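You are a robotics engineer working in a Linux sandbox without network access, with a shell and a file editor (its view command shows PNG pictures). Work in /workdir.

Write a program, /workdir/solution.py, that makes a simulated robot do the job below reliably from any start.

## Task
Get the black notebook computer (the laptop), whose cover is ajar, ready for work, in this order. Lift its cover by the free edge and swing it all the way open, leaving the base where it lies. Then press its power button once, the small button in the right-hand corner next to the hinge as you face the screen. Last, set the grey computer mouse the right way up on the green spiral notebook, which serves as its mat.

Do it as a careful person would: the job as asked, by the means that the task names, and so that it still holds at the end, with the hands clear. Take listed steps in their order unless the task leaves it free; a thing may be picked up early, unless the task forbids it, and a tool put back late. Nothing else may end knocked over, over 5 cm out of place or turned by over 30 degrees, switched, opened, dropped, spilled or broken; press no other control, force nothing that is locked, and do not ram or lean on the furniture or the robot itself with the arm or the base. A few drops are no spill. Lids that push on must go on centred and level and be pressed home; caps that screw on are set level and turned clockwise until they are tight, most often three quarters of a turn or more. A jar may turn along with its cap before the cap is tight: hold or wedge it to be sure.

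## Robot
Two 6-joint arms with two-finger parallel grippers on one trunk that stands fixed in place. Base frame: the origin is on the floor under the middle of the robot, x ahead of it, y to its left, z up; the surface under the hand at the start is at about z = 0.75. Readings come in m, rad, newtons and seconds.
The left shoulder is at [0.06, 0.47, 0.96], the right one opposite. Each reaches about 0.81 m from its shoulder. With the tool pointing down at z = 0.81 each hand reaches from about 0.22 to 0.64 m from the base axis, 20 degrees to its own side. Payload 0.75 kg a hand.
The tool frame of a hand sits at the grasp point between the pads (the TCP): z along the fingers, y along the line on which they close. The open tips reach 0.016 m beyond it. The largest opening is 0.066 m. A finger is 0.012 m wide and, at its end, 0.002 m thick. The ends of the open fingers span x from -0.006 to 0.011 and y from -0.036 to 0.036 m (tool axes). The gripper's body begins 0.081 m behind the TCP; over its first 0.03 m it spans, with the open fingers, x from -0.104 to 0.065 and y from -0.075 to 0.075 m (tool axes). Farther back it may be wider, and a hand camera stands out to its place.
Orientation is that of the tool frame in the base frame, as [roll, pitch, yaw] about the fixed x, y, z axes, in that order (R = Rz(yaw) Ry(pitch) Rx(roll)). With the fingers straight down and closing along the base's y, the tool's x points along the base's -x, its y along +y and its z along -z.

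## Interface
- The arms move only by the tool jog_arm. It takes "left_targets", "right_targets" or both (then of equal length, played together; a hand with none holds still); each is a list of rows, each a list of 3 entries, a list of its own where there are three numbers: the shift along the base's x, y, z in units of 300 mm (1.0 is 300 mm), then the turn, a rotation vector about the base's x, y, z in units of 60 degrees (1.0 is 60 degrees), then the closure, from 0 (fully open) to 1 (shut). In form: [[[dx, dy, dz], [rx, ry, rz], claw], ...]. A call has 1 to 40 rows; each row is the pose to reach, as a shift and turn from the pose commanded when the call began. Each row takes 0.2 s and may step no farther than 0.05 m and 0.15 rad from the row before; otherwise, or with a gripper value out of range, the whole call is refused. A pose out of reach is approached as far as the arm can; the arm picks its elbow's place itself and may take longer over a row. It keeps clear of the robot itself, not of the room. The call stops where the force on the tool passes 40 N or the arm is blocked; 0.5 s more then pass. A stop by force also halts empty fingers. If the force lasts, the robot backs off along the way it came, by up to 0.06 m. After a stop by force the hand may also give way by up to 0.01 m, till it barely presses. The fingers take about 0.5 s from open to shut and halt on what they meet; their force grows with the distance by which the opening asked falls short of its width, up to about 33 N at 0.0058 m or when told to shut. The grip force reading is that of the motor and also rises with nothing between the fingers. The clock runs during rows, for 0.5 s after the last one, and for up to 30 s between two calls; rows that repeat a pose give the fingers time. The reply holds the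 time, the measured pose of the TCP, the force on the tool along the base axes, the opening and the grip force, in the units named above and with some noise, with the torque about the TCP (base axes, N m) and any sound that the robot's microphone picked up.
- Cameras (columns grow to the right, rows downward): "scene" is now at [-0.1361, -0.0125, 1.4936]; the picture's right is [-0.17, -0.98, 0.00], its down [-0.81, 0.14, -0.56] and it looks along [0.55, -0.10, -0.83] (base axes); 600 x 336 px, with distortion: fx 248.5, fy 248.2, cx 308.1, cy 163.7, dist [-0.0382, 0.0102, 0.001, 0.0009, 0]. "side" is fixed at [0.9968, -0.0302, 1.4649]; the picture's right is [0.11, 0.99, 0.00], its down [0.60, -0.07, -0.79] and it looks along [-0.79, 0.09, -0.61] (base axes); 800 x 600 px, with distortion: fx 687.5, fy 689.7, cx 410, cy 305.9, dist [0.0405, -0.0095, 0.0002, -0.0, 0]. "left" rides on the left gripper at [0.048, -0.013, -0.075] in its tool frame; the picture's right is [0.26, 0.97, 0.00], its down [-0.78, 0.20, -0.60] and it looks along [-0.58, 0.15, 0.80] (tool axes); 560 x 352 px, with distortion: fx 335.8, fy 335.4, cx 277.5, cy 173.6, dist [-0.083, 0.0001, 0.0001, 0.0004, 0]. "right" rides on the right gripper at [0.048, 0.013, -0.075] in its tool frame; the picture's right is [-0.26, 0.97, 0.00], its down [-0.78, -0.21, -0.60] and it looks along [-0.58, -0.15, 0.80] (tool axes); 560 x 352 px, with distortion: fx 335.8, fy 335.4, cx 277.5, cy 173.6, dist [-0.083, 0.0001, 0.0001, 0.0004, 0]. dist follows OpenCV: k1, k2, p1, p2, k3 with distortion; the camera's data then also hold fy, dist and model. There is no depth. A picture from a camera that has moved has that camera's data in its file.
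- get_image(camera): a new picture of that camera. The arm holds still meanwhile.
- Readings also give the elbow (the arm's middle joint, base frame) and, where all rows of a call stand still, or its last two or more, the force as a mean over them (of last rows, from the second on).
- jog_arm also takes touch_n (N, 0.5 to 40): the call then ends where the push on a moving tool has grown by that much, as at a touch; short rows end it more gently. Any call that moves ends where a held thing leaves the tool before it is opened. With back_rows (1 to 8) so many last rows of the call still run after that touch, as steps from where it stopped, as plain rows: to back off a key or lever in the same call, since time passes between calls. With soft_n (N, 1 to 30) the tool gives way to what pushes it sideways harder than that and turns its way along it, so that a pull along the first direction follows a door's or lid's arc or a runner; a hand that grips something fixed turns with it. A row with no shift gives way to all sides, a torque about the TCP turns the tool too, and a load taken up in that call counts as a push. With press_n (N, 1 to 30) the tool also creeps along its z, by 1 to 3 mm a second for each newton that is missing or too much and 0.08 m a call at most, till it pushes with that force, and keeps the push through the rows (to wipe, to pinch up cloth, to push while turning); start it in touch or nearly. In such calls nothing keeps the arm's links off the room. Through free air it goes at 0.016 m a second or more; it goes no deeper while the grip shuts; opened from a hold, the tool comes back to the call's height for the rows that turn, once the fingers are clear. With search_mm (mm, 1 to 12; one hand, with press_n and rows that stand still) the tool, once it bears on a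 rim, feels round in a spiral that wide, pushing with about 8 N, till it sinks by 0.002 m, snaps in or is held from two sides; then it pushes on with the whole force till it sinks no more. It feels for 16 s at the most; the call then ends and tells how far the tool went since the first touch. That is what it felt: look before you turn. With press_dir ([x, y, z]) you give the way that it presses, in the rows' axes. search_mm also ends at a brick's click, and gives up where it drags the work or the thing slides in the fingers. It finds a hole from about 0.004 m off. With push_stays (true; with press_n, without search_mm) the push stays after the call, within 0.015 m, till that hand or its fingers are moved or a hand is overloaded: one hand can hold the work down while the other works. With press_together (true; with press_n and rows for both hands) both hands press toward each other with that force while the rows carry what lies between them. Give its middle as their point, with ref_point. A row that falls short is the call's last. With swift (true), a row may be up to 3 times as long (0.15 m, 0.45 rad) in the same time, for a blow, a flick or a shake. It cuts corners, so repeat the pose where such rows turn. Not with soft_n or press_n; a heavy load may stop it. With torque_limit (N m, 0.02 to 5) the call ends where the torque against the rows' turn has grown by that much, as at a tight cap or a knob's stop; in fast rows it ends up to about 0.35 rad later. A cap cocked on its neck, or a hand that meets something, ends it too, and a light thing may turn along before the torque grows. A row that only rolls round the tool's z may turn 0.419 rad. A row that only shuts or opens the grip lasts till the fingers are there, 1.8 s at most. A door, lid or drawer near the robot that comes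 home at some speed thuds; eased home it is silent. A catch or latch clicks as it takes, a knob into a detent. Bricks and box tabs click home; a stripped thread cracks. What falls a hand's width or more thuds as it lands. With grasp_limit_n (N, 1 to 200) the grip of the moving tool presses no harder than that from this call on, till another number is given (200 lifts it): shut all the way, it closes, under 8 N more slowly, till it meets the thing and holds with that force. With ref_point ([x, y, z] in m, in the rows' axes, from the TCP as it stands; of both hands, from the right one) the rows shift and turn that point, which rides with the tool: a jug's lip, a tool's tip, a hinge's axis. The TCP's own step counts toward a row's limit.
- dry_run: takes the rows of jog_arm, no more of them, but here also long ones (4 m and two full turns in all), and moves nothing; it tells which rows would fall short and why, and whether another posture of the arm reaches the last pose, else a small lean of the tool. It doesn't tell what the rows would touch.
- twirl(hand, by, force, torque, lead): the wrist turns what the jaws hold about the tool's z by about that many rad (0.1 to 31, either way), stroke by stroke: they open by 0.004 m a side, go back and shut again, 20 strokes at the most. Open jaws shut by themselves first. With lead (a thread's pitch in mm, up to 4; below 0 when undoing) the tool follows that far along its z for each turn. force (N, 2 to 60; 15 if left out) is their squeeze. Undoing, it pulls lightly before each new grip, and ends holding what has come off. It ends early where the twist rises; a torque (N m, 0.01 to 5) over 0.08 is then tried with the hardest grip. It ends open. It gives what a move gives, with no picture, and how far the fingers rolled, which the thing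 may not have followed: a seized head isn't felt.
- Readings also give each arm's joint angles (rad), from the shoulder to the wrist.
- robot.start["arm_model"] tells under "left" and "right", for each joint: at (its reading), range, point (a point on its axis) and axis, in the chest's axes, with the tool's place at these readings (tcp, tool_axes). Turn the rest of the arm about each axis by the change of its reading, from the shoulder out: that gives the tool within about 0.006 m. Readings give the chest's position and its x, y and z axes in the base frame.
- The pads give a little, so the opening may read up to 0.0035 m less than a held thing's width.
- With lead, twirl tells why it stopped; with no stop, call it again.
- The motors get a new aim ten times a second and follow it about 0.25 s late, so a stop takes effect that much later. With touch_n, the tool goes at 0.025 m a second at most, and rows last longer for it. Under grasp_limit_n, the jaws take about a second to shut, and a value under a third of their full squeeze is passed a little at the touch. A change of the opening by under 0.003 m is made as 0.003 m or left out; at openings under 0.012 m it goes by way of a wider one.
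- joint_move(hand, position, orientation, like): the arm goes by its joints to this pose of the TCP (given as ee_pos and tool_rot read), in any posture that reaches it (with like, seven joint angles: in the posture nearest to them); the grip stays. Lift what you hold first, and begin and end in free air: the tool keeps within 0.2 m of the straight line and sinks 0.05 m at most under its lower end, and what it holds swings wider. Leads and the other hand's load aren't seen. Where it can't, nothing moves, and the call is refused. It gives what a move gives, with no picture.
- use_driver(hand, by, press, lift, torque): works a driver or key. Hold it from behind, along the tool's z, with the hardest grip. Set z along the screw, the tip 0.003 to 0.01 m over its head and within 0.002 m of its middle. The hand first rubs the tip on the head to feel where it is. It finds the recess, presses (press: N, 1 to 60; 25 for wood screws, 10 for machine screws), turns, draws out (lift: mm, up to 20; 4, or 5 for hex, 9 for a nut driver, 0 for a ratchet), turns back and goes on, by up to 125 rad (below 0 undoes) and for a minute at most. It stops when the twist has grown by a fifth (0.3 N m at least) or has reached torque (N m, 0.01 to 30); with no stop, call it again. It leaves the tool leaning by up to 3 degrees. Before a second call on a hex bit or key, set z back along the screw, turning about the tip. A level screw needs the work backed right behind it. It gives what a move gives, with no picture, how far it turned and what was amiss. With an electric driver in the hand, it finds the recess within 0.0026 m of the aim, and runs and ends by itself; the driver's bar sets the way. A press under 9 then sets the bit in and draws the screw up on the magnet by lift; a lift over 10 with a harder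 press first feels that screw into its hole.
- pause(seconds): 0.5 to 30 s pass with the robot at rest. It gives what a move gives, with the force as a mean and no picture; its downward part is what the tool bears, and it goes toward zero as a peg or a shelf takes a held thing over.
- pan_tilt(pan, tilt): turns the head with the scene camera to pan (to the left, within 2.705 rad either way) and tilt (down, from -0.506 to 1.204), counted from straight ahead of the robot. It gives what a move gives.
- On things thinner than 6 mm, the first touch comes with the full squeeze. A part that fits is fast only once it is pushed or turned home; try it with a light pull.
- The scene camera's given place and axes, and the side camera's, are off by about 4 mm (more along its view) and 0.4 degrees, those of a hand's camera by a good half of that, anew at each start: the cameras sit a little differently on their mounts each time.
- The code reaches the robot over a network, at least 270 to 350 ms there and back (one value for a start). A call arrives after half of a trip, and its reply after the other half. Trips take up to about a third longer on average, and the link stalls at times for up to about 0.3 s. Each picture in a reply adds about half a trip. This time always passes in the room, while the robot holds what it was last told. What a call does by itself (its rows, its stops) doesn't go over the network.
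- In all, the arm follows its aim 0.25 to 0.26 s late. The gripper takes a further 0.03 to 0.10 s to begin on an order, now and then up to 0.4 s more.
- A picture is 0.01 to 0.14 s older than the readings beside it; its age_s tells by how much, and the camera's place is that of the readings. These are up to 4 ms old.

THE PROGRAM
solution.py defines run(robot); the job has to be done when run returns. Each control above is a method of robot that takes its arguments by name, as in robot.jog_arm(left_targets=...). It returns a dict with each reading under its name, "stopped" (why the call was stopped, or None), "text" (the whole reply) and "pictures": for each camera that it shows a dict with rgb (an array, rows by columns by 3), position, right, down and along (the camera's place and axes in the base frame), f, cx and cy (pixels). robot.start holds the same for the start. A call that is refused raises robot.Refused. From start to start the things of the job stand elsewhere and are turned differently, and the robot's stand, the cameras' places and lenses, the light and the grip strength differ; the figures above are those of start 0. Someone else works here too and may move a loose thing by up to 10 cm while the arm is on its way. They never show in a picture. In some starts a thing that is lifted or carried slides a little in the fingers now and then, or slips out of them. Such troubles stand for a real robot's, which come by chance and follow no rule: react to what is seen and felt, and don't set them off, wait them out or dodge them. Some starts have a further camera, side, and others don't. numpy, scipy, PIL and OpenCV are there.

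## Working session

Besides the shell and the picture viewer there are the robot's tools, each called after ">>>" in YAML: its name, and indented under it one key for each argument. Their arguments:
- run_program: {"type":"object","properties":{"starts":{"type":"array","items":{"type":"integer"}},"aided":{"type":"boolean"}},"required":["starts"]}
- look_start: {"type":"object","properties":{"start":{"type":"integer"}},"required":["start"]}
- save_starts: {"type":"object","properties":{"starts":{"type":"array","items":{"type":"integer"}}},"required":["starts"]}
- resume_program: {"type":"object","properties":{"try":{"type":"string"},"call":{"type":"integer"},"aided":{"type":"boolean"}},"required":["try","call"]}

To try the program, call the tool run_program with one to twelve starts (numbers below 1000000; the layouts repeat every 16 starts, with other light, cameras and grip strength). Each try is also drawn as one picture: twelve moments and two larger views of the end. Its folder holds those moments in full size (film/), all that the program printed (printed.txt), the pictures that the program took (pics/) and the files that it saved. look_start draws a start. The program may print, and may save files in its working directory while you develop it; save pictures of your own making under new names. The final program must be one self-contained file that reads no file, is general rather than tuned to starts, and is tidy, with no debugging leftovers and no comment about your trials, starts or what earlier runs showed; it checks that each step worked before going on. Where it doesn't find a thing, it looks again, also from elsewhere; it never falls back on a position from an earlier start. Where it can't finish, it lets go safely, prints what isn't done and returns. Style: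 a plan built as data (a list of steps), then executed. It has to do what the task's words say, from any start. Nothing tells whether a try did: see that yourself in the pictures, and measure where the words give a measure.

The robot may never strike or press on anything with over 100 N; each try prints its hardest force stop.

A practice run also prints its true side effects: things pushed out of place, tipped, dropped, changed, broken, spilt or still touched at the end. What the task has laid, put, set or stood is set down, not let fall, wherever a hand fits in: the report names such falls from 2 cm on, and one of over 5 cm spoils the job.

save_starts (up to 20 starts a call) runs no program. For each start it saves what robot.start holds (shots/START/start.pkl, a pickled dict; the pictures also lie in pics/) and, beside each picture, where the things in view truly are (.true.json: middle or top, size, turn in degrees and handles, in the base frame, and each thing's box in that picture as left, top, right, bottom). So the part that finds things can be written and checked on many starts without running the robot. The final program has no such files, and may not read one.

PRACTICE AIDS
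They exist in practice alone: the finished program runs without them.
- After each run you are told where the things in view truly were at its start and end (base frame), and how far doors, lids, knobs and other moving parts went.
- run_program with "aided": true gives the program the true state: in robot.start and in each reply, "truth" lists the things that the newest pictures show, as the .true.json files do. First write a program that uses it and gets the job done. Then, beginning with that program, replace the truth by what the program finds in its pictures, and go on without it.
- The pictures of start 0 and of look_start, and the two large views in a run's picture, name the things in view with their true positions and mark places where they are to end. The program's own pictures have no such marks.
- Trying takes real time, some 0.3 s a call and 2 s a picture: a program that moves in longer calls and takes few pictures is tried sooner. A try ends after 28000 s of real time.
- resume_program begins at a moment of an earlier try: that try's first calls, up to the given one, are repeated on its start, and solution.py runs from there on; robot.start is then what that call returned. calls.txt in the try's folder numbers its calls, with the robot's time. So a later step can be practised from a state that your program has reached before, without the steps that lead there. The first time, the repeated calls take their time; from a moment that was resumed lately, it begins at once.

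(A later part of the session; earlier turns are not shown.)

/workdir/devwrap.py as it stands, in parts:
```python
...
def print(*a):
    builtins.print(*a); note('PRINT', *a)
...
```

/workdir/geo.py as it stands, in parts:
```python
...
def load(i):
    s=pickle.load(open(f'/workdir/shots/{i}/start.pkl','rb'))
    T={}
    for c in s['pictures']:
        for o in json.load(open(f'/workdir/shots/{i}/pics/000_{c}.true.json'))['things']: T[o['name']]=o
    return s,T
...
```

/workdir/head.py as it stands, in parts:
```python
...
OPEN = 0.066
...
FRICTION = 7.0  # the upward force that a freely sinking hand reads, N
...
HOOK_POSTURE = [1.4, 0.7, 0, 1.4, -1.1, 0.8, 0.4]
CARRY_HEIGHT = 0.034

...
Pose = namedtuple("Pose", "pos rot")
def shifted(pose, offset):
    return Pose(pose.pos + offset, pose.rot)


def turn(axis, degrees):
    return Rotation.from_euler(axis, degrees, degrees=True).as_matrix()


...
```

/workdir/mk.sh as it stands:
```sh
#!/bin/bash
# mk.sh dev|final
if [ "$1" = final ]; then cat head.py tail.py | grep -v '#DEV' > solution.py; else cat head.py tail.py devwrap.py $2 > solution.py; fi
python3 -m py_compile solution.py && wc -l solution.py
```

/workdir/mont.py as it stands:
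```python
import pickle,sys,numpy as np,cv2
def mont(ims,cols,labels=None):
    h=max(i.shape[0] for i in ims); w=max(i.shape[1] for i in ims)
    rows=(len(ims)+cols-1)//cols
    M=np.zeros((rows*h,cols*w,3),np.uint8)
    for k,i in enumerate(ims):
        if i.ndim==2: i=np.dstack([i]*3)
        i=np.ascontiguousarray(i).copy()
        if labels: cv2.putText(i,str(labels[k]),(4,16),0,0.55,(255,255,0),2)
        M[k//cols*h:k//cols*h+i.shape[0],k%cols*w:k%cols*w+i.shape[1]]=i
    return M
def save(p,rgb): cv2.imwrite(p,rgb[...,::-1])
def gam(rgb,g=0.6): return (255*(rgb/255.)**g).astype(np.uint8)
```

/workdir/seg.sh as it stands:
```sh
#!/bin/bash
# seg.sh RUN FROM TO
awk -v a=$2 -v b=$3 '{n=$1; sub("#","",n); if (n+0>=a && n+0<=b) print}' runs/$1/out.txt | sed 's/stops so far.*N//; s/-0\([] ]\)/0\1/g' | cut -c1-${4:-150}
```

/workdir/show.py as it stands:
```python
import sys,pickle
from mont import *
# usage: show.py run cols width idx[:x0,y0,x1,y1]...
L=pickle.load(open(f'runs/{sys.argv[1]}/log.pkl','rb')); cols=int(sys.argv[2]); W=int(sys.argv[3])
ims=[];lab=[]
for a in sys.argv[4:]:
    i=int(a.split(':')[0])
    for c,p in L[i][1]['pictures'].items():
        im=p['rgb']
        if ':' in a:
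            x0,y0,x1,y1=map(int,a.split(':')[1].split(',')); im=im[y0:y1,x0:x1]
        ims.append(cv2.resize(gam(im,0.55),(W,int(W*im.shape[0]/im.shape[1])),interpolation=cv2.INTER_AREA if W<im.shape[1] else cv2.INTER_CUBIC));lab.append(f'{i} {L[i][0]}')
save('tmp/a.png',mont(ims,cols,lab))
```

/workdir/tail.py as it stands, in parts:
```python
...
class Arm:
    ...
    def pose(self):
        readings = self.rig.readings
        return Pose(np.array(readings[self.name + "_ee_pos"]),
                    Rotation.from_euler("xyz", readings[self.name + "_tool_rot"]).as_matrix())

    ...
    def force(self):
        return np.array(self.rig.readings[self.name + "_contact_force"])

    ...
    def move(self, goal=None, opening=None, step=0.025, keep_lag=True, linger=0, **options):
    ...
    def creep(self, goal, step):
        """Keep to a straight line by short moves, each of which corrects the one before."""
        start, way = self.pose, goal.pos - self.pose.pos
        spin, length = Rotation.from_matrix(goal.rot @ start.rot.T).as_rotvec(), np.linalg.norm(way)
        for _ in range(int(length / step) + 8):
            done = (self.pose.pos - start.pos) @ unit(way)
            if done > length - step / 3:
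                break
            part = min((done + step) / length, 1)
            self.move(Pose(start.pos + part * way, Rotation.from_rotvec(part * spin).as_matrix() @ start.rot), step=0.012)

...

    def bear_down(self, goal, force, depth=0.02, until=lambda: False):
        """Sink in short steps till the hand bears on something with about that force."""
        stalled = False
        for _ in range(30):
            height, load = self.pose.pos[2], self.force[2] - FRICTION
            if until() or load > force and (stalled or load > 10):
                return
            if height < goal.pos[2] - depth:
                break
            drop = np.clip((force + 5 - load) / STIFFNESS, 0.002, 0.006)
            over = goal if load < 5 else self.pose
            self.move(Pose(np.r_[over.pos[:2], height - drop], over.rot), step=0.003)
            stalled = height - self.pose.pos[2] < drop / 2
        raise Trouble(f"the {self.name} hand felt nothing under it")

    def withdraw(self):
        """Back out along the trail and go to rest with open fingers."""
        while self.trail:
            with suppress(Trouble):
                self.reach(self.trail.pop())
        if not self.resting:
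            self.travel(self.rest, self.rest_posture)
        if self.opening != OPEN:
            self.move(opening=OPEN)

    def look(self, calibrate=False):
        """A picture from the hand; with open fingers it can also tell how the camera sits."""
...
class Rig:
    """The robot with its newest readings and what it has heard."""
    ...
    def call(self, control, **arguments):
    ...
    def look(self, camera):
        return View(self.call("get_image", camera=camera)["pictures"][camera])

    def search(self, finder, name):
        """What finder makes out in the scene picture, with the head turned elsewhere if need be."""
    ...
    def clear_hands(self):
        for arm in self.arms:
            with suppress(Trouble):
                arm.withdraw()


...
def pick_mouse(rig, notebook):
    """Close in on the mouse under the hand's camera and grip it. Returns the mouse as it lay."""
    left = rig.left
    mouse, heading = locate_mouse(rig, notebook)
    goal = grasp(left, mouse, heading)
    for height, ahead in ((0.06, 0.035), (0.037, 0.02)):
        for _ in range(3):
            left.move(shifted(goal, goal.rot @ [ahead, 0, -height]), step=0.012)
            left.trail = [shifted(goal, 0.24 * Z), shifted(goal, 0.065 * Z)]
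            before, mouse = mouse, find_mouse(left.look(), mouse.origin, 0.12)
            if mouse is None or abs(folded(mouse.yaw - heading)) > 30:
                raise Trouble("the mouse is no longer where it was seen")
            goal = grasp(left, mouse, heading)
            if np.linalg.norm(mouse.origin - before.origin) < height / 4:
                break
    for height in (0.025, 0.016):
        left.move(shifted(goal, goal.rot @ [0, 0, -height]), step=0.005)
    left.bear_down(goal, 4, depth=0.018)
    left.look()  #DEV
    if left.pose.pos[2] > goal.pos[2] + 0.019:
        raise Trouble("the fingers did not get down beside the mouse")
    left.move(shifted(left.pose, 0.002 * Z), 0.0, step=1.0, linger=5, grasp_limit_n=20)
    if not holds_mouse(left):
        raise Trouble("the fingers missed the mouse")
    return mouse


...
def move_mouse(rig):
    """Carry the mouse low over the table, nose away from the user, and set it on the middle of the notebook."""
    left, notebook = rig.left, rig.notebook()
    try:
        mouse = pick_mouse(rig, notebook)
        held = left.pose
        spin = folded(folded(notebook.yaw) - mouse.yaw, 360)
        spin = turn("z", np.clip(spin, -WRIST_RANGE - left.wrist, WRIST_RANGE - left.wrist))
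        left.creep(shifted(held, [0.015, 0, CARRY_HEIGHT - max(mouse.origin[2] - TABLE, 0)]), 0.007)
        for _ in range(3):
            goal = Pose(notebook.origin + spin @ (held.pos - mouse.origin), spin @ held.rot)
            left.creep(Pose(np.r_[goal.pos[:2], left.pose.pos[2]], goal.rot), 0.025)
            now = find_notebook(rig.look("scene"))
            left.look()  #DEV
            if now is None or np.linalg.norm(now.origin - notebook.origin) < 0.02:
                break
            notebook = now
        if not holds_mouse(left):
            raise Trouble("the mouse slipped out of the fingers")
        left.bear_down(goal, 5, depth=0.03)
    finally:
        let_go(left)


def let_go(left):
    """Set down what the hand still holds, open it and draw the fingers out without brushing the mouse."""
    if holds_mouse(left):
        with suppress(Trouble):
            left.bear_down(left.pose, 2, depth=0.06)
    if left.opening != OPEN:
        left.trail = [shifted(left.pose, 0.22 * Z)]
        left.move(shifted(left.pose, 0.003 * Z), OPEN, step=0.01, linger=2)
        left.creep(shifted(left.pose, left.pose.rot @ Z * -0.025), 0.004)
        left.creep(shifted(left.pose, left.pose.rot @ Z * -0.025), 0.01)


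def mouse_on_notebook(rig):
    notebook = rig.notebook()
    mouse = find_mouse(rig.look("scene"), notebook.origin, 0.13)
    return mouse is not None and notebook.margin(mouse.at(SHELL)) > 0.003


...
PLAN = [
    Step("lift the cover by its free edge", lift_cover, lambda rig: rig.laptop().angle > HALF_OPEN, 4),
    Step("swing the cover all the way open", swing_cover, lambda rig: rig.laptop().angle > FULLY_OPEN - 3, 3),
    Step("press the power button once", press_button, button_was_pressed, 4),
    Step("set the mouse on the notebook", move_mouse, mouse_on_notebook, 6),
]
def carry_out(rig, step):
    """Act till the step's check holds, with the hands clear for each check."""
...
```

```bash
cd /workdir && cat > sm.py <<'E'
import sys,re,glob,itertools
# compact summary of runs
for d in sorted(glob.glob(f'runs/{sys.argv[1]}_*'),key=lambda s:int(s.split('start')[1])):
    L=open(d+'/out.txt').read().split('\n'); print('##',d[5:],end='')
    lid=lambda l:re.search(r'lid (\S+ \[.*?\] \S+)',l).group(1).replace(' 0]',']') if 'lid ' in l else ''
    F=lambda l:sum(float(v)**2 for v in re.search(r' F \[(.*?)\]',l).group(1).split())**.5
    for who in ('l lift_cove','l swing_cov'):
        A=[l for l in L if who in l]
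        if A: print('',who[2:6],len(A),lid(A[-1]),'F',round(max(map(F,A))),end=';')
    A=[l for l in L if 'lid ' in l]
    M=[l for l in L if ' F [' in l]; k=max(M,key=F)
    print(' end',lid(A[-1]) if A else '','Fmax',round(F(k)),k[:12])
    g=lambda key,pat:[m.group(1) for l in L if key in l for m in [re.search(pat,l)] if m]
    tilt=[re.search(r'\| m \[.*?\] \S+ (\d+)',l).group(1) for l in L if '| m [' in l]
    zs=[int(re.search(r'\| m \[\S+ \S+ (\d+)',l).group(1)) for l in L if '| m [' in l]
    print('  lap',min(g(' laptop [',r'\] (\S+)'),default=''),'btn',min(g(' button [',r'\] (\S+)'),default=''),'blue',*g(' blue ',r'blue (\S+)')[-1:],'mouse',*g(' mouse [',r'\] (\S+)'),'lean',*g('lean',r'lean (\d+)')[-1:],'tilt max',max(map(int,tilt),default=''),'end',*tilt[-1:],'zmax',max(zs,default=769)-769)
    for l in L:
        if 'PRINT' in l and 'All steps' not in l and 'True' not in l: print('  ',re.sub(r'; the commanded.*','',l.strip())[:170])
        elif 'heard' in l: print('  ',l[:16],re.search(r'F \[.*?\]',l).group(0),l[l.index('heard'):][:40])
        elif 'reach,' in l: print('  ',l[:50],l[l.index('reach,')+40:][:90])
E
python3 sm.py 020; ./seg.sh 020_start4 12 70 110 | awk 'NR%1==0' | sed 's/ l / /; s/bear_down/bd/; s/ lag//; s/ F \[\S* \S* /F/' | cut -c1-90
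```

```text
## 020_start4 end 19.8 [0 0] -0.0 Fmax 34 67 l reach [
  lap  btn  blue mouse 0.78 1.79 2.56 2.39 2.2 1.69 lean 0 tilt max 2 end 0 zmax 46
## 020_start5 end 19.9 [0 0] -0.0 Fmax 20 49 l bear_do
  lap  btn  blue mouse 0.87 1.88 2.05 1.6 1.48 2.05 lean 0 tilt max 4 end 0 zmax 43
## 020_start12 end 20.0 [0 0] -0.0 Fmax 23 57 l bear_do
  lap  btn  blue mouse 0.69 1.85 2.19 1.75 1.71 1.97 lean 12 tilt max 4 end 0 zmax 45
## 020_start13 end 20.0 [0 0] -0.0 Fmax 17 25 l bear_do
  lap  btn  blue mouse 1.0 1.99 2.34 1.91 1.61 2.09 lean 4 tilt max 14 end 14 zmax 47
   #12 mouse [334.8 230.2 749.2 257.9] 2.39 ERR [2.8 4.2 -0.8 -4.1]
   #13 lean 0
14 pick_mous [331 203 805] e [1 -6 2] 0 [1 1 1]F6] w 66 | m [332 226 769] 172.0 0
   #15 mouse [334.1 230.6 748.9 258.4] 2.2 ERR [2.1 4.6 -1.1 -3.6]
   #16 lean 0
17 pick_mous [334 229 790] e [0 0 0] 0 [1 1 1]F7] w 66 | m [332 226 769] 172.0 0
18 pick_mous [334 230 782] e [0 1 1] 0 [1 0 0]F6] w 66 | m [332 226 769] 172.0 0
19 bd [334 230 778] e [0 1 0] 0 [1 -1 1]F5] w 66 | m [332 226 769] 172.0 0
20 bd [334 229 774] e [0 0 0] 0 [1 0 1]F6] w 66 | m [332 226 769] 172.0 0
21 bd [334 229 770] e [0 0 0] 0 [1 0 1]F6] w 66 | m [332 226 769] 172.0 0
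22 bd [334 230 766] e [0 0 0] 0 [1 -1 1]F7] w 66 | m [332 226 769] 172.0 0
23 bd [334 230 766] e [0 0 4] 0 [1 -1 -3]F17] w 66 | m [332 226 769] 172.0 0
25 pick_mous [333 230 766] e [-1 0 -2] 0 [3 -1 -1]F15] w 58 | m [332 226 769] 172.0 0
26 creep [333 230 766] e [-3 1 -6] 0 [5 -2 5]F1] w 58 | m [332 227 769] 172.0 0
27 creep [334 233 767] e [-1 3 -5] 1 [7 -5 10]F-3] w 58 | m [334 229 770] 172.0 1
28 creep [335 232 768] e [-1 3 -6] 1 [8 -8 16]F-9] w 58 | m [334 229 771] 172.0 1
29 creep [337 230 774] e [0 1 -1] 0 [7 -8 17]F-9] w 58 | m [337 227 778] 172.0 0
30 creep [339 229 780] e [-1 -1 -1] 0 [8 -7 18]F-11] w 58 | m [338 225 783] 172.0 0
31 creep [340 228 787] e [-1 -2 1] 0 [9 -6 17]F-11] w 58 | m [340 225 790] 172.0 0
32 creep [345 230 792] e [0 0 0] 0 [9 -6 17]F-10] w 58 | m [344 226 796] 172.0 0
33 creep [348 231 798] e [0 1 -1] 0 [9 -7 18]F-10] w 58 | m [347 227 802] 172.0 0
34 creep [375 219 812] e [4 -3 14] 2 [4 -4 4]F1] w 58 | m [374 215 815] 179.0 2
35 creep [398 210 798] e [0 -1 -1] 0 [5 -3 5]F0] w 58 | m [398 206 801] -171.0 0
36 creep [421 200 797] e [-1 -1 -1] 0 [5 -3 6]F1] w 58 | m [421 197 801] -163.0 0
37 creep [445 192 798] e [0 0 0] 0 [5 -3 6]F1] w 58 | m [445 189 802] -156.0 0
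38 creep [468 181 797] e [0 0 -1] 0 [5 -3 7]F1] w 58 | m [469 179 801] -148.0 1
39 creep [490 173 797] e [-1 1 -2] 0 [6 -3 9]F1] w 58 | m [491 170 800] -140.0 1
   #40 notebook [496.8 170.9 1.9] 1196 ERR [1.8 0.9 1.9]
42 bd [498 168 791] e [0 -1 1] 0 [5 -2 8]F1] w 58 | m [499 166 794] -138.0 1
43 bd [501 168 790] e [3 -2 5] 1 [2 0 4]F4] w 58 | m [502 165 793] -137.0 1
44 bd [498 170 783] e [0 1 -1] 0 [2 -1 5]F4] w 58 | m [499 167 787] -138.0 1
45 bd [497 170 779] e [-1 1 1] 0 [3 -2 4]F6] w 58 | m [498 168 782] -138.0 1
46 bd [498 169 779] e [0 0 4] 0 [3 -2 0]F8] w 58 | m [499 167 782] -138.0 1
47 bd [499 169 779] e [1 -1 3] 0 [2 -1 -4]F12] w 58 | m [500 166 782] -138.0 1
48 bd [499 169 779] e [0 0 2] 0 [2 -1 -5]F14] w 58 | m [500 166 782] -138.0 1
49 let_go [498 167 779] e [0 -2 -3] 0 [2 1 -3]F10] w 66 | m [500 166 782] -138.0 0
50 creep [498 167 779] e [0 0 -4] 0 [2 1 1]F8] w 66 | m [500 166 782] -138.0 0
51 creep [498 167 779] e [0 0 -4] 0 [2 1 5]F5] w 66 | m [500 166 782] -138.0 0
52 creep [498 168 779] e [0 0 -4] 1 [3 0 9]F2] w 66 | m [500 166 782] -138.0 0
53 creep [496 169 779] e [-3 2 -4] 1 [5 -2 13]F0] w 66 | m [500 166 782] -138.0 0
54 creep [496 169 779] e [-2 2 -4] 1 [8 -4 17]F1] w 66 | m [500 166 782] -138.0 0
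55 creep [498 169 779] e [0 2 -4] 1 [8 -6 21]F-3] w 66 | m [500 166 782] -138.0 0
56 creep [499 168 780] e [1 1 -3] 0 [8 -7 24]F-5] w 66 | m [500 166 782] -138.0 0
57 creep [499 167 781] e [0 0 -3] 0 [7 -7 28]F-7] w 66 | m [500 166 782] -138.0 0
58 creep [500 166 787] e [2 -2 2] 1 [6 -5 26]F-6] w 66 | m [500 166 782] -138.0 0
59 creep [499 166 790] e [0 -1 -1] 0 [5 -4 26]F-8] w 66 | m [500 166 782] -138.0 0
60 creep [496 168 793] e [-2 0 -1] 1 [7 -4 27]F-8] w 66 | m [499 166 782] -137.0 2
61 creep [497 168 798] e [-1 0 1] 0 [8 -4 26]F-6] w 66 | m [500 166 782] -137.0 0
62 creep [497 168 800] e [-1 1 -3] 0 [9 -5 29]F-8] w 66 | m [500 166 782] -137.0 0
63 creep [498 167 803] e [0 0 -1] 0 [9 -5 29]F-9] w 66 | m [500 166 782] -137.0 0
64 creep [499 166 814] e [1 -1 1] 1 [8 -4 29]F-7] w 66 | m [500 166 782] -137.0 0
65 creep [498 168 823] e [0 0 -1] 0 [8 -4 30]F-9] w 66 | m [500 166 782] -137.0 0
66 creep [499 167 828] e [1 -1 0] 0 [7 -4 30]F-8] w 66 | m [500 166 782] -137.0 0
67 reach [505 165 1021] e [7 -4 22] 2 [1 0 8]F-13] w 66 | m [500 166 782] -137.0 0
68 reach [501 169 990] e [2 0 -8] 1 [-1 0 16]F7] w 66 | m [500 166 782] -137.0 0
69 withdraw [303 469 1076] e [3 -1 -4] 1 [-3 1 4]F8] w 66 | m [500 166 782] -137.0 0
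   #70 notebook [498.7 171.3 0.7] 1263 ERR [2.7 1.3 0.7]
```

```bash
cd /workdir && cat > ms.sh <<'E'
#!/bin/bash
./seg.sh $1 $2 $3 130 | sed 's/ l / /; s/bear_down/bd/; s/creep/c/; s/ lag \[[^]]*\]//; s/ F \[\S* \S* / F/; s/\] w / w/; s/ | m//; s/\.0 / /' | cut -c1-80
E
chmod +x ms.sh; ./ms.sh 020_start13 20 62; for s in 5 12; do grep -E "pick_mous|let_go" runs/020_start$s/out.txt | tail -2 | cut -c1-120;  grep -o "\] \S* [0-9]*$" runs/020_start$s/out.txt | awk '{printf "%s ",$3}'; echo; done
```

```text
20 pick_mous [253 162 787] e [0 1 2] 0 F6 w66 [246 150 769] 0 0
21 bd [252 163 781] e [-1 2 -2] 0 F5 w66 [247 150 769] 0 0
22 bd [252 162 777] e [0 1 0] 0 F5 w66 [247 150 769] 0 0
23 bd [252 161 774] e [0 0 1] 0 F6 w66 [247 150 769] 0 0
24 bd [252 161 769] e [0 0 0] 0 F6 w66 [247 150 769] 0 0
25 bd [252 161 768] e [0 0 3] 0 F15 w65 [247 150 769] 0 0
27 pick_mous [254 161 768] e [2 0 -2] 1 F7 w56 [253 150 769] 1 0
28 c [253 162 769] e [-4 1 -6] 1 F0 w56 [251 150 769] 1 1
29 c [255 162 770] e [-2 1 -4] 1 F-3 w56 [253 150 771] 1 1
30 c [257 163 771] e [-1 2 -5] 1 F-10 w56 [255 151 772] 1 1
31 c [259 160 778] e [1 -1 1] 0 F-8 w56 [258 149 780] 1 0
32 c [262 162 784] e [0 1 -1] 0 F-10 w56 [260 150 786] 0 0
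33 c [264 160 790] e [0 0 -1] 0 F-11 w56 [262 149 792] 0 0
34 c [267 160 797] e [0 -1 0] 0 F-11 w56 [265 148 798] 0 1
35 c [269 161 802] e [0 0 0] 0 F-10 w56 [267 149 803] 1 1
36 c [298 158 814] e [3 -4 13] 2 F1 w56 [293 147 816] -12 2
37 c [322 162 801] e [-1 -1 0] 0 F1 w56 [314 151 802] -28 1
38 c [346 166 801] e [-1 1 -1] 0 F2 w56 [337 155 802] -40 1
39 c [371 165 802] e [0 -1 0] 0 F2 w56 [361 157 802] -54 2
40 c [396 168 800] e [0 1 -2] 0 F1 w56 [383 161 801] -63 3
41 c [419 168 802] e [-1 -1 1] 0 F1 w55 [405 163 803] -76 4
   #42 notebook [411.8 168.8 9.6] 1139 ERR [1.8 -0.2 1.6]
44 bd [421 168 797] e [1 0 1] 0 F3 w55 [406 164 797] -76 4
45 bd [422 168 793] e [2 0 2] 0 F5 w55 [408 164 793] -76 4
46 bd [420 168 789] e [1 0 0] 0 F5 w55 [406 164 789] -76 4
47 bd [420 168 783] e [0 0 0] 0 F5 w55 [406 164 784] -76 4
48 bd [420 167 782] e [1 -1 3] 0 F9 w55 [406 163 782] -76 2
49 bd [420 167 782] e [1 -1 3] 0 F13 w55 [406 163 782] -76 2
50 bd [420 167 782] e [0 0 2] 0 F16 w55 [406 163 782] -76 2
51 let_go [420 168 779] e [-1 1 -5] 0 F8 w66 [407 159 782] -76 11
52 c [419 168 779] e [0 0 -4] 0 F4 w66 [407 159 782] -76 12
53 c [418 169 780] e [-2 2 -3] 1 F0 w66 [406 161 782] -77 11
54 c [418 168 780] e [-2 1 -4] 1 F-1 w66 [406 160 782] -77 14
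55 c [418 168 780] e [-2 1 -4] 1 F-3 w66 [406 160 782] -77 14
56 c [418 168 779] e [-2 1 -4] 1 F-6 w66 [406 160 782] -77 14
57 c [418 168 780] e [-2 1 -4] 1 F-8 w66 [406 160 782] -77 14
58 c [420 168 783] e [0 0 0] 0 F-8 w66 [406 160 782] -77 14
59 c [421 167 787] e [1 0 0] 0 F-9 w66 [406 160 782] -77 14
60 c [421 167 791] e [1 0 0] 0 F-9 w66 [406 160 782] -77 14
61 c [422 165 797] e [2 -2 2] 1 F-7 w66 [406 160 782] -77 14
62 c [418 167 800] e [-2 1 -1] 0 F-7 w66 [406 160 782] -77 14
27 l pick_mous [283 211 768] e [-4 -0 -2] 1 lag [-1 3 -3] F [-0 -1 16] w 57 | m [282 209 769] -174.0 1
50 l let_go [439 213 781] e [2 1 -3] 1 lag [-3 -2 -2] F [5 -1 11] w 65 | m [437 211 782] -154.0 0
0 0 0 0 0 0 0 0 0 0 0 0 0 0 1 0 1 0 1 2 1 1 1 4 1 1 2 2 2 1 2 2 2 2 2 0 0 0 0 0 0 0 0 0 1 0 0 0 0 0 0 0 0 0 
33 l pick_mous [235 210 772] e [1 0 -3] 0 lag [0 -4 -0] F [-4 10 9] w 58 | m [239 200 769] 13.0 0
58 l let_go [418 182 785] e [0 0 -4] 0 lag [0 -3 -1] F [-14 14 12] w 65 | m [404 184 782] -89.0 0
0 0 0 0 0 0 0 0 0 0 0 0 0 1 1 1 0 0 0 0 2 1 2 2 3 3 3 3 4 3 3 3 3 3 0 0 0 0 0 0 0 0 0 0 0 0 0 0 0 0 0 0 0 
```

```bash
cd /workdir && python3 - <<'E'
h=open('head.py').read(); t=open('tail.py').read()
def rep(s,a,b):
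    assert s.count(a)==1,(s.count(a),a); return s.replace(a,b)
h=rep(h,'CARRY_HEIGHT = 0.034','CARRY_HEIGHT = 0.031')
t=rep(t,'''    def withdraw(self):''','''    def ease(self):
        """Take the push off what the hand bears on, without lifting it."""
        for _ in range(6):
            if self.force[2] > FRICTION - 2:
                self.move(shifted(self.pose, 0.0025 * Z))

    def withdraw(self):''')
t=rep(t,'''    left.move(shifted(left.pose, 0.002 * Z), 0.0, step=1.0, linger=5, grasp_limit_n=20)
''','''    left.ease()
    left.move(opening=0.0, step=1.0, grasp_limit_n=20)
''')
t=rep(t,'goal.rot), 0.025)','goal.rot), 0.015)')
t=rep(t,'''        left.move(shifted(left.pose, 0.003 * Z), OPEN, step=0.01, linger=2)
        left.creep(shifted(left.pose, left.pose.rot @ Z * -0.025), 0.004)
        left.creep(shifted(left.pose, left.pose.rot @ Z * -0.025), 0.01)
''','''        left.ease()
        left.move(opening=OPEN, step=1.0)
        left.creep(shifted(left.pose, left.pose.rot @ Z * -0.025), 0.003)
        left.creep(shifted(left.pose, left.pose.rot @ Z * -0.025), 0.01)
        left.move(shifted(left.pose, left.pose.rot @ [0.035, 0, -0.02]))  #DEV
        left.look()  #DEV
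''')
t=rep(t,'for _ in range(int(length / step) + 8):','for _ in range(int((length + 0.04) / step)):')
open('head.py','w').write(h); open('tail.py','w').write(t)
E
cat > e14.py <<'E'
def real_run(robot):
    rig = Rig(robot); rig.button_clicks = 1
    print(carry_out(rig, PLAN[3]))
    for k in range(2):
        try: move_mouse(rig)
        except Trouble as t: print(t)
        rig.clear_hands(); mouse_on_notebook(rig)
    rig.call("pan_tilt", pan=-1.5, tilt=0.0)
    for c in ("scene","left","right"): rig.look(c)
E
sed -i 's/^    for c in ("scene","left","right"): rig.look(c)/    rig.look("scene"); rig.left.move(Pose(rig.left.pose.pos, pointing(20, 90))); rig.look("left")/' e14.py
./mk.sh dev e14.py
```

```text
878 solution.py
```

>>> run_program:
  starts: [13,5,9,14]
  aided: true

```text
start 13: the program ran to its end; ended at 280 s after 233 calls; force stops 0; side effects: none; picture: runs/021_start13/film.png
truly, at the start (base frame, m): laptop lid middle [0.332, -0.13, 0.813], turned to 20.0 degrees (shut 0.0, open 105.0); computer mouse middle [0.245, 0.15, 0.769], turned 0.0 degrees; notebook middle [0.41, 0.169, 0.756], turned 98.0 degrees; laptop middle [0.325, -0.13, 0.76], turned 90.0 degrees
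truly, at the end (base frame, m): laptop lid middle [0.332, -0.13, 0.813], turned to 20.0 degrees (shut 0.0, open 105.0); computer mouse middle [0.409, 0.17, 0.782], turned -78.0 degrees; notebook middle [0.409, 0.172, 0.756], turned 98.0 degrees; keyboard middle [0.528, 0.5, 0.757], turned -92.0 degrees; number pad Enter key middle [0.483, 0.3, 0.772], slid to -0.0 (shut 0.0, open 0.004); number pad plus key middle [0.52, 0.299, 0.772], slid to -0.0 (shut 0.0, open 0.004); desktop computer screen middle [0.718, 0.484, 0.999], turned to -0.1 degrees (shut -4.0, open 15.0)
truly, parts that move: laptop lid turns from 0 (shut) to 105 (open) degrees: 20 at the start, 20 to 20 on the way, 20 at the end; Menu key slides from 0 (shut) to 4 (open) mm: -0 at the start, -0 to -0 on the way, -0 at the end; right Ctrl key slides from 0 (shut) to 4 (open) mm: -0 at the start, -0 to -0 on the way, -0 at the end; Fn key slides from 0 (shut) to 4 (open) mm: -0 at the start, -0 to -0 on the way, -0 at the end; right Alt key slides from 0 (shut) to 4 (open) mm: -0 at the start, -0 to -0 on the way, -0 at the end; Right key slides from 0 (shut) to 4 (open) mm: -0 at the start, -0 to -0 on the way, -0 at the end; right Shift key slides from 0 (shut) to 4 (open) mm: -0 at the start, -0 to -0 on the way, -0 at the end; number pad 0 key slides from 0 (shut) to 4 (open) mm: -0 at the start, -0 to -0 on the way, -0 at the end
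True

start 5: the program ran to its end; ended at 295 s after 236 calls; force stops 0; side effects: none; picture: runs/021_start5/film.png
truly, at the start (base frame, m): laptop lid middle [0.382, -0.08, 0.813], turned to 19.9 degrees (shut 0.0, open 105.0); computer mouse middle [0.289, 0.209, 0.769], turned -176.0 degrees; notebook middle [0.445, 0.22, 0.756], turned -90.0 degrees; laptop middle [0.375, -0.08, 0.76], turned 90.0 degrees
truly, at the end (base frame, m): laptop lid middle [0.382, -0.08, 0.813], turned to 19.9 degrees (shut 0.0, open 105.0); computer mouse middle [0.44, 0.208, 0.782], turned -141.0 degrees; notebook middle [0.444, 0.219, 0.756], turned -90.0 degrees; Down key middle [0.526, 0.448, 0.772], slid to -0.0 (shut 0.0, open 0.004); Left key middle [0.527, 0.467, 0.772], slid to -0.0 (shut 0.0, open 0.004); Right key middle [0.526, 0.43, 0.772], slid to -0.0 (shut 0.0, open 0.004); right Ctrl key middle [0.527, 0.493, 0.772], slid to -0.0 (shut 0.0, open 0.004); Menu key middle [0.528, 0.516, 0.772], slid to -0.0 (shut 0.0, open 0.004); number pad 0 key middle [0.525, 0.397, 0.772], slid to -0.0 (shut 0.0, open 0.004); Fn key middle [0.529, 0.539, 0.772], slid to -0.0 (shut 0.0, open 0.004); number pad dot key middle [0.524, 0.369, 0.772], slid to -0.0 (shut 0.0, open 0.004); Up key middle [0.545, 0.448, 0.772], slid to -0.0 (shut 0.0, open 0.004); right Shift key middle [0.547, 0.506, 0.772], slid to -0.0 (shut 0.0, open 0.004); right Alt key middle [0.529, 0.563, 0.772], slid to -0.0 (shut 0.0, open 0.004); number pad 1 key middle [0.544, 0.406, 0.772], slid to -0.0 (shut 0.0, open 0.004); number pad 2 key middle [0.543, 0.387, 0.772], slid to -0.0 (shut 0.0, open 0.004)
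truly, parts that move: laptop lid turns from 0 (shut) to 105 (open) degrees: 19.9 at the start, 19.9 to 19.9 on the way, 19.9 at the end; Left key slides from 0 (shut) to 4 (open) mm: -0 at the start, -0 to -0 on the way, -0 at the end; Down key slides from 0 (shut) to 4 (open) mm: -0 at the start, -0 to -0 on the way, -0 at the end; right Ctrl key slides from 0 (shut) to 4 (open) mm: -0 at the start, -0 to -0 on the way, -0 at the end; Right key slides from 0 (shut) to 4 (open) mm: -0 at the start, -0 to -0 on the way, -0 at the end; Menu key slides from 0 (shut) to 4 (open) mm: -0 at the start, -0 to -0 on the way, -0 at the end; number pad 0 key slides from 0 (shut) to 4 (open) mm: -0 at the start, -0 to -0 on the way, -0 at the end; Fn key slides from 0 (shut) to 4 (open) mm: -0 at the start, -0 to -0 on the way, -0 at the end
True

start 9: the program ran to its end; ended at 307 s after 240 calls; force stops 0; side effects: none; picture: runs/021_start9/film.png
truly, at the start (base frame, m): laptop lid middle [0.382, -0.08, 0.813], turned to 19.9 degrees (shut 0.0, open 105.0); computer mouse middle [0.283, 0.224, 0.769], turned 7.0 degrees; notebook middle [0.44, 0.203, 0.756], turned 90.0 degrees; laptop middle [0.375, -0.08, 0.76], turned 90.0 degrees
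truly, at the end (base frame, m): laptop lid middle [0.382, -0.08, 0.813], turned to 19.9 degrees (shut 0.0, open 105.0); computer mouse middle [0.431, 0.212, 0.782], turned -81.0 degrees; notebook middle [0.44, 0.204, 0.756], turned 90.0 degrees; Right key middle [0.526, 0.43, 0.772], slid to -0.0 (shut 0.0, open 0.004); number pad 0 key middle [0.525, 0.397, 0.772], slid to -0.0 (shut 0.0, open 0.004); number pad dot key middle [0.524, 0.369, 0.772], slid to -0.0 (shut 0.0, open 0.004); number pad 1 key middle [0.544, 0.406, 0.772], slid to -0.0 (shut 0.0, open 0.004); number pad 2 key middle [0.543, 0.387, 0.772], slid to -0.0 (shut 0.0, open 0.004); number pad Enter key middle [0.533, 0.35, 0.772], slid to -0.0 (shut 0.0, open 0.004); number pad 3 key middle [0.543, 0.369, 0.772], slid to -0.0 (shut 0.0, open 0.004); number pad 4 key middle [0.563, 0.405, 0.772], slid to -0.0 (shut 0.0, open 0.004); number pad 5 key middle [0.562, 0.387, 0.772], slid to -0.0 (shut 0.0, open 0.004); number pad 6 key middle [0.562, 0.368, 0.772], slid to -0.0 (shut 0.0, open 0.004); number pad 8 key middle [0.581, 0.386, 0.772], slid to -0.0 (shut 0.0, open 0.004); number pad plus key middle [0.57, 0.349, 0.772], slid to -0.0 (shut 0.0, open 0.004); number pad 9 key middle [0.58, 0.368, 0.772], slid to -0.0 (shut 0.0, open 0.004)
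truly, parts that move: laptop lid turns from 0 (shut) to 105 (open) degrees: 19.9 at the start, 19.9 to 19.9 on the way, 19.9 at the end; Down key slides from 0 (shut) to 4 (open) mm: -0 at the start, -0 to -0 on the way, -0 at the end; Left key slides from 0 (shut) to 4 (open) mm: -0 at the start, -0 to -0 on the way, -0 at the end; Right key slides from 0 (shut) to 4 (open) mm: -0 at the start, -0 to -0 on the way, -0 at the end; right Ctrl key slides from 0 (shut) to 4 (open) mm: -0 at the start, -0 to -0 on the way, -0 at the end; Menu key slides from 0 (shut) to 4 (open) mm: -0 at the start, -0 to -0 on the way, -0 at the end; number pad 0 key slides from 0 (shut) to 4 (open) mm: -0 at the start, -0 to -0 on the way, -0 at the end; Fn key slides from 0 (shut) to 4 (open) mm: -0 at the start, -0 to -0 on the way, -0 at the end
Trying to set the mouse on the notebook: the mouse is no longer where it was seen.
True

start 14: the program ran to its end; ended at 219 s after 163 calls; force stops 0; side effects: none; picture: runs/021_start14/film.png
truly, at the start (base frame, m): laptop lid middle [0.382, -0.08, 0.813], turned to 20.0 degrees (shut 0.0, open 105.0); computer mouse middle [0.277, 0.212, 0.769], turned -177.0 degrees; notebook middle [0.445, 0.22, 0.756], turned -90.0 degrees; laptop middle [0.375, -0.08, 0.76], turned 90.0 degrees
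truly, at the end (base frame, m): laptop lid middle [0.382, -0.08, 0.813], turned to 20.0 degrees (shut 0.0, open 105.0); computer mouse middle [0.439, 0.22, 0.782], turned -135.0 degrees; notebook middle [0.445, 0.22, 0.756], turned -90.0 degrees; Left key middle [0.527, 0.467, 0.772], slid to -0.0 (shut 0.0, open 0.004); Down key middle [0.526, 0.448, 0.772], slid to -0.0 (shut 0.0, open 0.004); right Ctrl key middle [0.527, 0.493, 0.772], slid to -0.0 (shut 0.0, open 0.004); Right key middle [0.526, 0.43, 0.772], slid to -0.0 (shut 0.0, open 0.004); Menu key middle [0.528, 0.516, 0.772], slid to -0.0 (shut 0.0, open 0.004); number pad 0 key middle [0.525, 0.397, 0.772], slid to -0.0 (shut 0.0, open 0.004); Up key middle [0.545, 0.448, 0.772], slid to -0.0 (shut 0.0, open 0.004); number pad dot key middle [0.524, 0.369, 0.772], slid to -0.0 (shut 0.0, open 0.004); right Shift key middle [0.547, 0.506, 0.772], slid to -0.0 (shut 0.0, open 0.004); number pad 1 key middle [0.544, 0.406, 0.772], slid to -0.0 (shut 0.0, open 0.004); number pad 2 key middle [0.543, 0.387, 0.772], slid to -0.0 (shut 0.0, open 0.004); number pad Enter key middle [0.533, 0.35, 0.772], slid to -0.0 (shut 0.0, open 0.004); number pad 3 key middle [0.543, 0.368, 0.772], slid to -0.0 (shut 0.0, open 0.004)
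truly, parts that move: laptop lid turns from 0 (shut) to 105 (open) degrees: 20 at the start, 20 to 20 on the way, 20 at the end; Left key slides from 0 (shut) to 4 (open) mm: -0 at the start, -0 to -0 on the way, -0 at the end; Down key slides from 0 (shut) to 4 (open) mm: -0 at the start, -0 to -0 on the way, -0 at the end; Right key slides from 0 (shut) to 4 (open) mm: -0 at the start, -0 to -0 on the way, -0 at the end; right Ctrl key slides from 0 (shut) to 4 (open) mm: -0 at the start, -0 to -0 on the way, -0 at the end; Menu key slides from 0 (shut) to 4 (open) mm: -0 at the start, -0 to -0 on the way, -0 at the end; number pad 0 key slides from 0 (shut) to 4 (open) mm: -0 at the start, -0 to -0 on the way, -0 at the end; Fn key slides from 0 (shut) to 4 (open) mm: -0 at the start, -0 to -0 on the way, -0 at the end
True
joint_move was refused (it found no way there; nothing moved)
```

```bash
cd /workdir && python3 sm.py 021; for s in 13 5 9 14; do grep "| m" runs/021_start$s/out.txt | awk '{if ($3=="let_go" && p!="creep") printf " L"; if ($3=="pick_mous" && (p=="ease"||p=="bear_down")) printf " G"; printf "%s",($NF>9?"("$NF")":$NF); p=$3}'; echo; done; grep -B6 "no way" runs/021_start14/out.txt | cut -c1-150;  grep -B7 "no longer" runs/021_start9/out.txt | cut -c1-150
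```

```text
## 021_start5 end 19.9 [0 0] -0.0 Fmax 28 176 l bear_d
  lap  btn  blue mouse 0.87 1.88 2.04 1.84 1.68 2.02 1.97 2.33 2.23 2.14 1.85 1.85 2.32 1.95 2.07 1.97 lean 0 tilt max 14 end 14 zmax 39
## 021_start9 end 19.9 [0 0] -0.0 Fmax 31 95 l hover [
  lap  btn  blue mouse 1.2 2.03 2.13 1.18 1.23 2.02 2.12 1.23 1.22 2.0 2.0 1.73 1.59 1.29 2.14 2.15 1.77 1.62 1.26 2.06 lean 0 tilt max 15 end 14 zmax 41
   #12 PRINT Trying to set the mouse on the notebook: the mouse is no longer where it was seen.
## 021_start13 end 20.0 [0 0] -0.0 Fmax 25 159 l hover 
  lap  btn  blue mouse 1.0 1.99 2.35 1.94 1.64 2.16 2.16 3.03 2.52 2.02 2.12 2.12 3.02 2.45 2.04 2.09 lean 0 tilt max 10 end 0 zmax 36
## 021_start14 end 20.0 [0 0] -0.0 Fmax 24 23 l bear_do
  lap  btn  blue mouse 0.87 1.65 2.47 2.41 2.29 1.73 1.75 2.79 2.67 2.51 1.59 1.04 1.51 lean 0 tilt max 2 end 0 zmax 39
   #156 PRINT joint_move was refused (it found no way there; nothing moved)
000000000000000 G0119777778888999(10)(10)(10)964441110000 L000000000000000000000000000000000000 G000000001111000000000 L00000000310240000000000000000000000 G0111110000111010111111 L00000000000000000000000
000000000000000 G100111112211212221222222222 L00000000000000000000000000000000000000 G00000011212111011111111 L00000000000000000000000000(14)(14)(14)(14)(13)(14)(14)(14)(14)(14)(14) G(14)(14)(14)(14)(14)(14)(14)(14)(14)(14)(14)(14)(14)(14)(14)(14)(14)(14)(14)(14)(14)(14)(14)(14) L(14)(14)(14)(14)(14)(14)(14)(14)(14)(14)(14)(14)(14)(14)(14)(14)(14)(14)(14)(14)(14)(14)(14)(14)
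000000000000000000 G1111111132345667787754443333 L(13)(13)(12)(12)(14)(14)(14)(14)(14)(13)(14)(14)(14)(14)(14)(14)(14)(14)(14)(14)(14)(14)(14)(14)(14)(14)(14)(14)(14)(14)(14)(14)(14)(14)(14)(14)(14) G(14)(14)(14)(14)(14)(14)(14)(14)(14)(14)(15)(15)(14)(14)(15)(15)(15)(14)(14)(14)(14)(14)(14)(14) L(14)(14)(14)(14)(14)(14)(14)(14)(14)(14)(14)(14)(14)(14)(14)(14)(14)(14)(14)(14)(14)(14)(14)(14)(14)(14)(14)(14)(14)(14)(14)(14)(14)(14)(14) G(14)(14)(14)(14)(14)(14)(14)(14)(14)(14)(14)(14)(13)(13)(14)(14)(14)(14)(14)(14)(14)(14)(14) L(14)(14)(14)(14)(14)(14)(14)(14)(13)(14)(14)(14)(14)(14)(14)(14)(14)(14)(14)(14)
000000000000000 G01101000210000000011000000000 L00000000000000000000000000000000000000 G0000002110110000000 L00000000000000000000000
151 l reach [440 214 1003] e [2 -1 4] 0 lag [-0 1 18] F [16 -11 5] w 66 | m [439 220 782] -135.0 0
152 l withdraw [304 469 1075] e [4 -1 -5] 1 lag [-4 1 5] F [11 -1 4] w 66 | m [439 220 782] -135.0 0
   #153 notebook [435 216.2 0.7] 1387 ERR [-10 -3.8 0.7]
   #154 mouse [437.7 223.6 755.7 318] 1.59 ERR [-1.3 3.6 -7.3 3]
   #155 notebook [434.9 216.6 0.6] 1375 ERR [-10.1 -3.4 0.6]
   #156 mouse [621.1 315.4 756.2 156.4] 1.04 ERR [182.1 95.4 -6.8 -158.6]
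   #156 PRINT joint_move was refused (it found no way there; nothing moved)
7 l hover [278 224 1020] e [1 2 0] 0 lag [-1 -2 -0] F [3 -0 8] w 66 | m [283 224 769] 7.0 0
8 l hover [278 221 880] e [1 -1 0] 0 lag [-2 -1 -0] F [3 -1 9] w 66 | m [283 224 769] 7.0 0
   #9 camera [-0.2 -2.7 1.8]
   #9 mouse [289.7 222.7 748.7 93.3] 2.13 ERR [6.7 -1.3 -1.3 -3.7]
   #10 lean 0
11 l pick_mous [287 199 820] e [-4 3 -5] 1 lag [2 -4 5] F [-9 11 1] w 66 | m [283 224 769] 7.0 0
   #12 mouse [288 215.3 745.2 94.6] 1.18 ERR [5 -8.7 -4.8 -2.4]
   #12 PRINT Trying to set the mouse on the notebook: the mouse is no longer where it was seen.
```

```bash
cd /workdir && python3 -c "
import pickle
L=pickle.load(open('runs/021_start9/log.pkl','rb'))
print([o for o in L[80][1]['truth'] if 'mouse' in o['name']])"; n=$(grep -m1 let_go runs/021_start9/out.txt | cut -d' ' -f1); ./ms.sh 021_start9 $((n-10)) $((n+2)); n=$(grep -m1 ' 14$' runs/021_start5/out.txt | cut -d' ' -f1); ./ms.sh 021_start5 $((n-3)) $((n+2)); n=$(grep -m1 ' 9$' runs/021_start13/out.txt | cut -d' ' -f1); ./ms.sh 021_start13 $((n-3)) $((n+2)); grep -n "let_go" runs/021_start9/out.txt | cut -c1-20 | head -3; python3 show.py 021_start9 3 460 9 12 25 87
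```

```text
[{'name': 'computer mouse', 'centre': [0.431, 0.206, 0.782], 'size': [0.063, 0.112, 0.038], 'yaw': -87.0, 'tilt': 14, 'foot_top_z': [0.756, 0.808]}]
58 bd [442 202 789] e [3 -2 2] 1 F3 w56 [433 208 792] -86 7
59 bd [440 203 784] e [1 0 1] 0 F4 w56 [432 209 787] -86 7
60 bd [439 204 780] e [0 0 1] 0 F8 w56 [430 209 784] -86 5
61 bd [438 204 779] e [-1 0 2] 0 F11 w56 [430 209 783] -87 4
62 bd [440 203 779] e [1 -1 2] 0 F14 w56 [431 209 783] -86 4
63 bd [440 202 779] e [0 0 2] 0 F18 w56 [431 209 783] -86 4
64 ease [441 202 778] e [1 0 -3] 0 F11 w56 [432 208 783] -86 3
65 ease [441 202 778] e [0 0 -2] 0 F9 w56 [432 208 783] -86 3
66 ease [441 202 778] e [0 0 -2] 0 F6 w56 [432 208 783] -86 3
67 ease [441 202 778] e [0 0 -2] 0 F4 w56 [432 208 783] -86 3
68 let_go [440 203 778] e [-1 1 0] 1 F3 w66 [432 205 782] -86 13
69 c [439 204 778] e [-1 0 -3] 0 F0 w66 [432 205 782] -87 13
70 c [439 205 778] e [-1 1 -3] 0 F-1 w66 [431 206 782] -87 12
166 pick_mous [456 192 820] e [3 -2 2] 0 F5 w66 [442 209 782] -137 0
   #167 mouse [434.7 212.8 758.6 318.4] 2.07 ERR [-7.3 3.8 -4.4 5.4]
   #168 lean 0
169 pick_mous [428 213 785] e [-7 2 -15] 2 F-7 w66 [436 206 782] -137 14
170 pick_mous [435 211 790] e [-1 0 -2] 0 F-7 w66 [436 206 782] -137 14
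171 bd [438 210 790] e [2 -1 6] 1 F-2 w66 [436 206 782] -137 14
30 pick_mous [252 161 768] e [0 1 0] 0 F4 w56 [250 150 769] 1 0
31 c [252 164 768] e [-3 2 -6] 1 F-8 w56 [250 152 769] 1 1
32 c [254 163 771] e [-1 2 -4] 1 F-10 w56 [252 152 771] 1 1
33 c [257 161 776] e [0 0 -1] 0 F-11 w58 [255 149 773] 1 9
34 c [260 160 783] e [0 -1 0] 0 F-10 w57 [258 148 780] 1 7
35 c [262 161 789] e [-1 0 0] 0 F-10 w57 [260 149 786] 1 7
71:68 l let_go [440 
90:87 l let_go [413 
145:143 l let_go [44
```

```bash
cd /workdir && grep -m1 -B12 let_go runs/021_start14/out.txt | cut -c1-110; cat > e15.py <<'E'
def real_run(robot):
    rig = Rig(robot); rig.button_clicks = 1; left = rig.left; left.opening = 0.0
    left.look()
    yaw = TRUE['computer mouse']['yaw'] + 90; axis = turn('z', yaw) @ X; level = left.pose; state = 0
    centre = level.pos + level.rot @ [0, 0, 0.006]
    def rolled(a, z):
        R = Rotation.from_rotvec(axis * np.radians(a)).as_matrix()
        return Pose(np.r_[(centre + R @ (level.pos - centre))[:2], z], R @ level.rot)
    hand = 0
    for want in (-4, -8, -12, -17, 2, 4, 6, -5):
        hand += want - state
        left.creep(rolled(hand, 0.792), 0.005); left.move(rolled(hand, 0.792))
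        left.bear_down(rolled(hand, 0.779), 4); left.ease()
        a = TRUE['computer mouse']; left.move(opening=OPEN, step=1.0); rig.call('pause', seconds=1.5); b = TRUE['computer mouse']
        print('want', want, 'hand', hand, 'held', a['tilt'], a['centre'][2], 'free', b['tilt'], 'left shift', round((np.array(b['centre']) - a['centre']) @ turn('z', yaw) @ Y * 1000, 1))
        state = b['tilt'] * (1 if want > 0 or (np.array(b['centre']) - a['centre']) @ turn('z', yaw) @ Y < -0.005 else -1)
        hand = 0
        left.creep(shifted(left.pose, 0.035 * Z), 0.004)
        print('   after', TRUE['computer mouse']['tilt'])
        if state == 0: state = TRUE['computer mouse']['tilt']
        d = (np.array(TRUE['computer mouse']['centre']) - a['centre']) * [1, 1, 0]; level = shifted(level, d); centre = centre + d
        hand = 7 if state > 10 else 0
        left.move(rolled(hand, 0.812)); left.move(rolled(hand, 0.805))
        left.bear_down(rolled(hand, 0.779), 4, until=lambda: left.pose.pos[2] < 0.786)
        left.move(opening=0.0, step=1.0, grasp_limit_n=20)
        print('   regrip', TRUE['computer mouse']['tilt'], left.width)
E
./mk.sh dev e15.py
```

```text
   #46 notebook [434 215.8 2.9] 1314 ERR [-11 -4.2 2.9]
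48 l bear_down [436 216 793] e [-0 1 1] 1 lag [5 -2 5] F [-7 4 4] w 57 | m [436 220 796] -153.0 1
49 l bear_down [439 214 790] e [3 -1 2] 1 lag [2 -1 3] F [1 -0 6] w 57 | m [439 218 792] -154.0 1
50 l bear_down [438 214 787] e [2 -1 2] 0 lag [0 -0 2] F [1 -2 5] w 57 | m [438 219 789] -154.0 0
51 l bear_down [436 216 782] e [-0 1 -1] 0 lag [1 -2 2] F [1 -0 3] w 57 | m [436 221 784] -153.0 0
52 l bear_down [436 215 780] e [0 1 3] 0 lag [0 -2 -1] F [-7 6 10] w 57 | m [436 220 782] -153.0 0
53 l bear_down [436 215 780] e [0 1 3] 0 lag [0 -3 -4] F [-9 7 16] w 57 | m [436 220 782] -153.0 0
54 l bear_down [438 213 780] e [2 -2 2] 1 lag [-1 -1 -6] F [-2 4 18] w 57 | m [438 219 782] -154.0 0
55 l ease [438 213 780] e [0 0 -2] 0 lag [-1 -1 -3] F [-1 1 16] w 57 | m [438 219 782] -154.0 0
56 l ease [438 213 780] e [0 -0 -2] 0 lag [-1 -1 -1] F [-4 3 12] w 57 | m [438 218 782] -154.0 0
57 l ease [438 213 780] e [0 0 -2] 0 lag [-1 -1 2] F [-2 2 7] w 57 | m [438 218 782] -154.0 0
58 l ease [438 213 780] e [-0 0 -2] 0 lag [-1 -1 4] F [2 -0 4] w 57 | m [438 218 782] -154.0 0
59 l let_go [437 214 779] e [-1 0 -0] 0 lag [-1 -2 4] F [1 -1 1] w 66 | m [438 219 782] -154.0 0
895 solution.py
```

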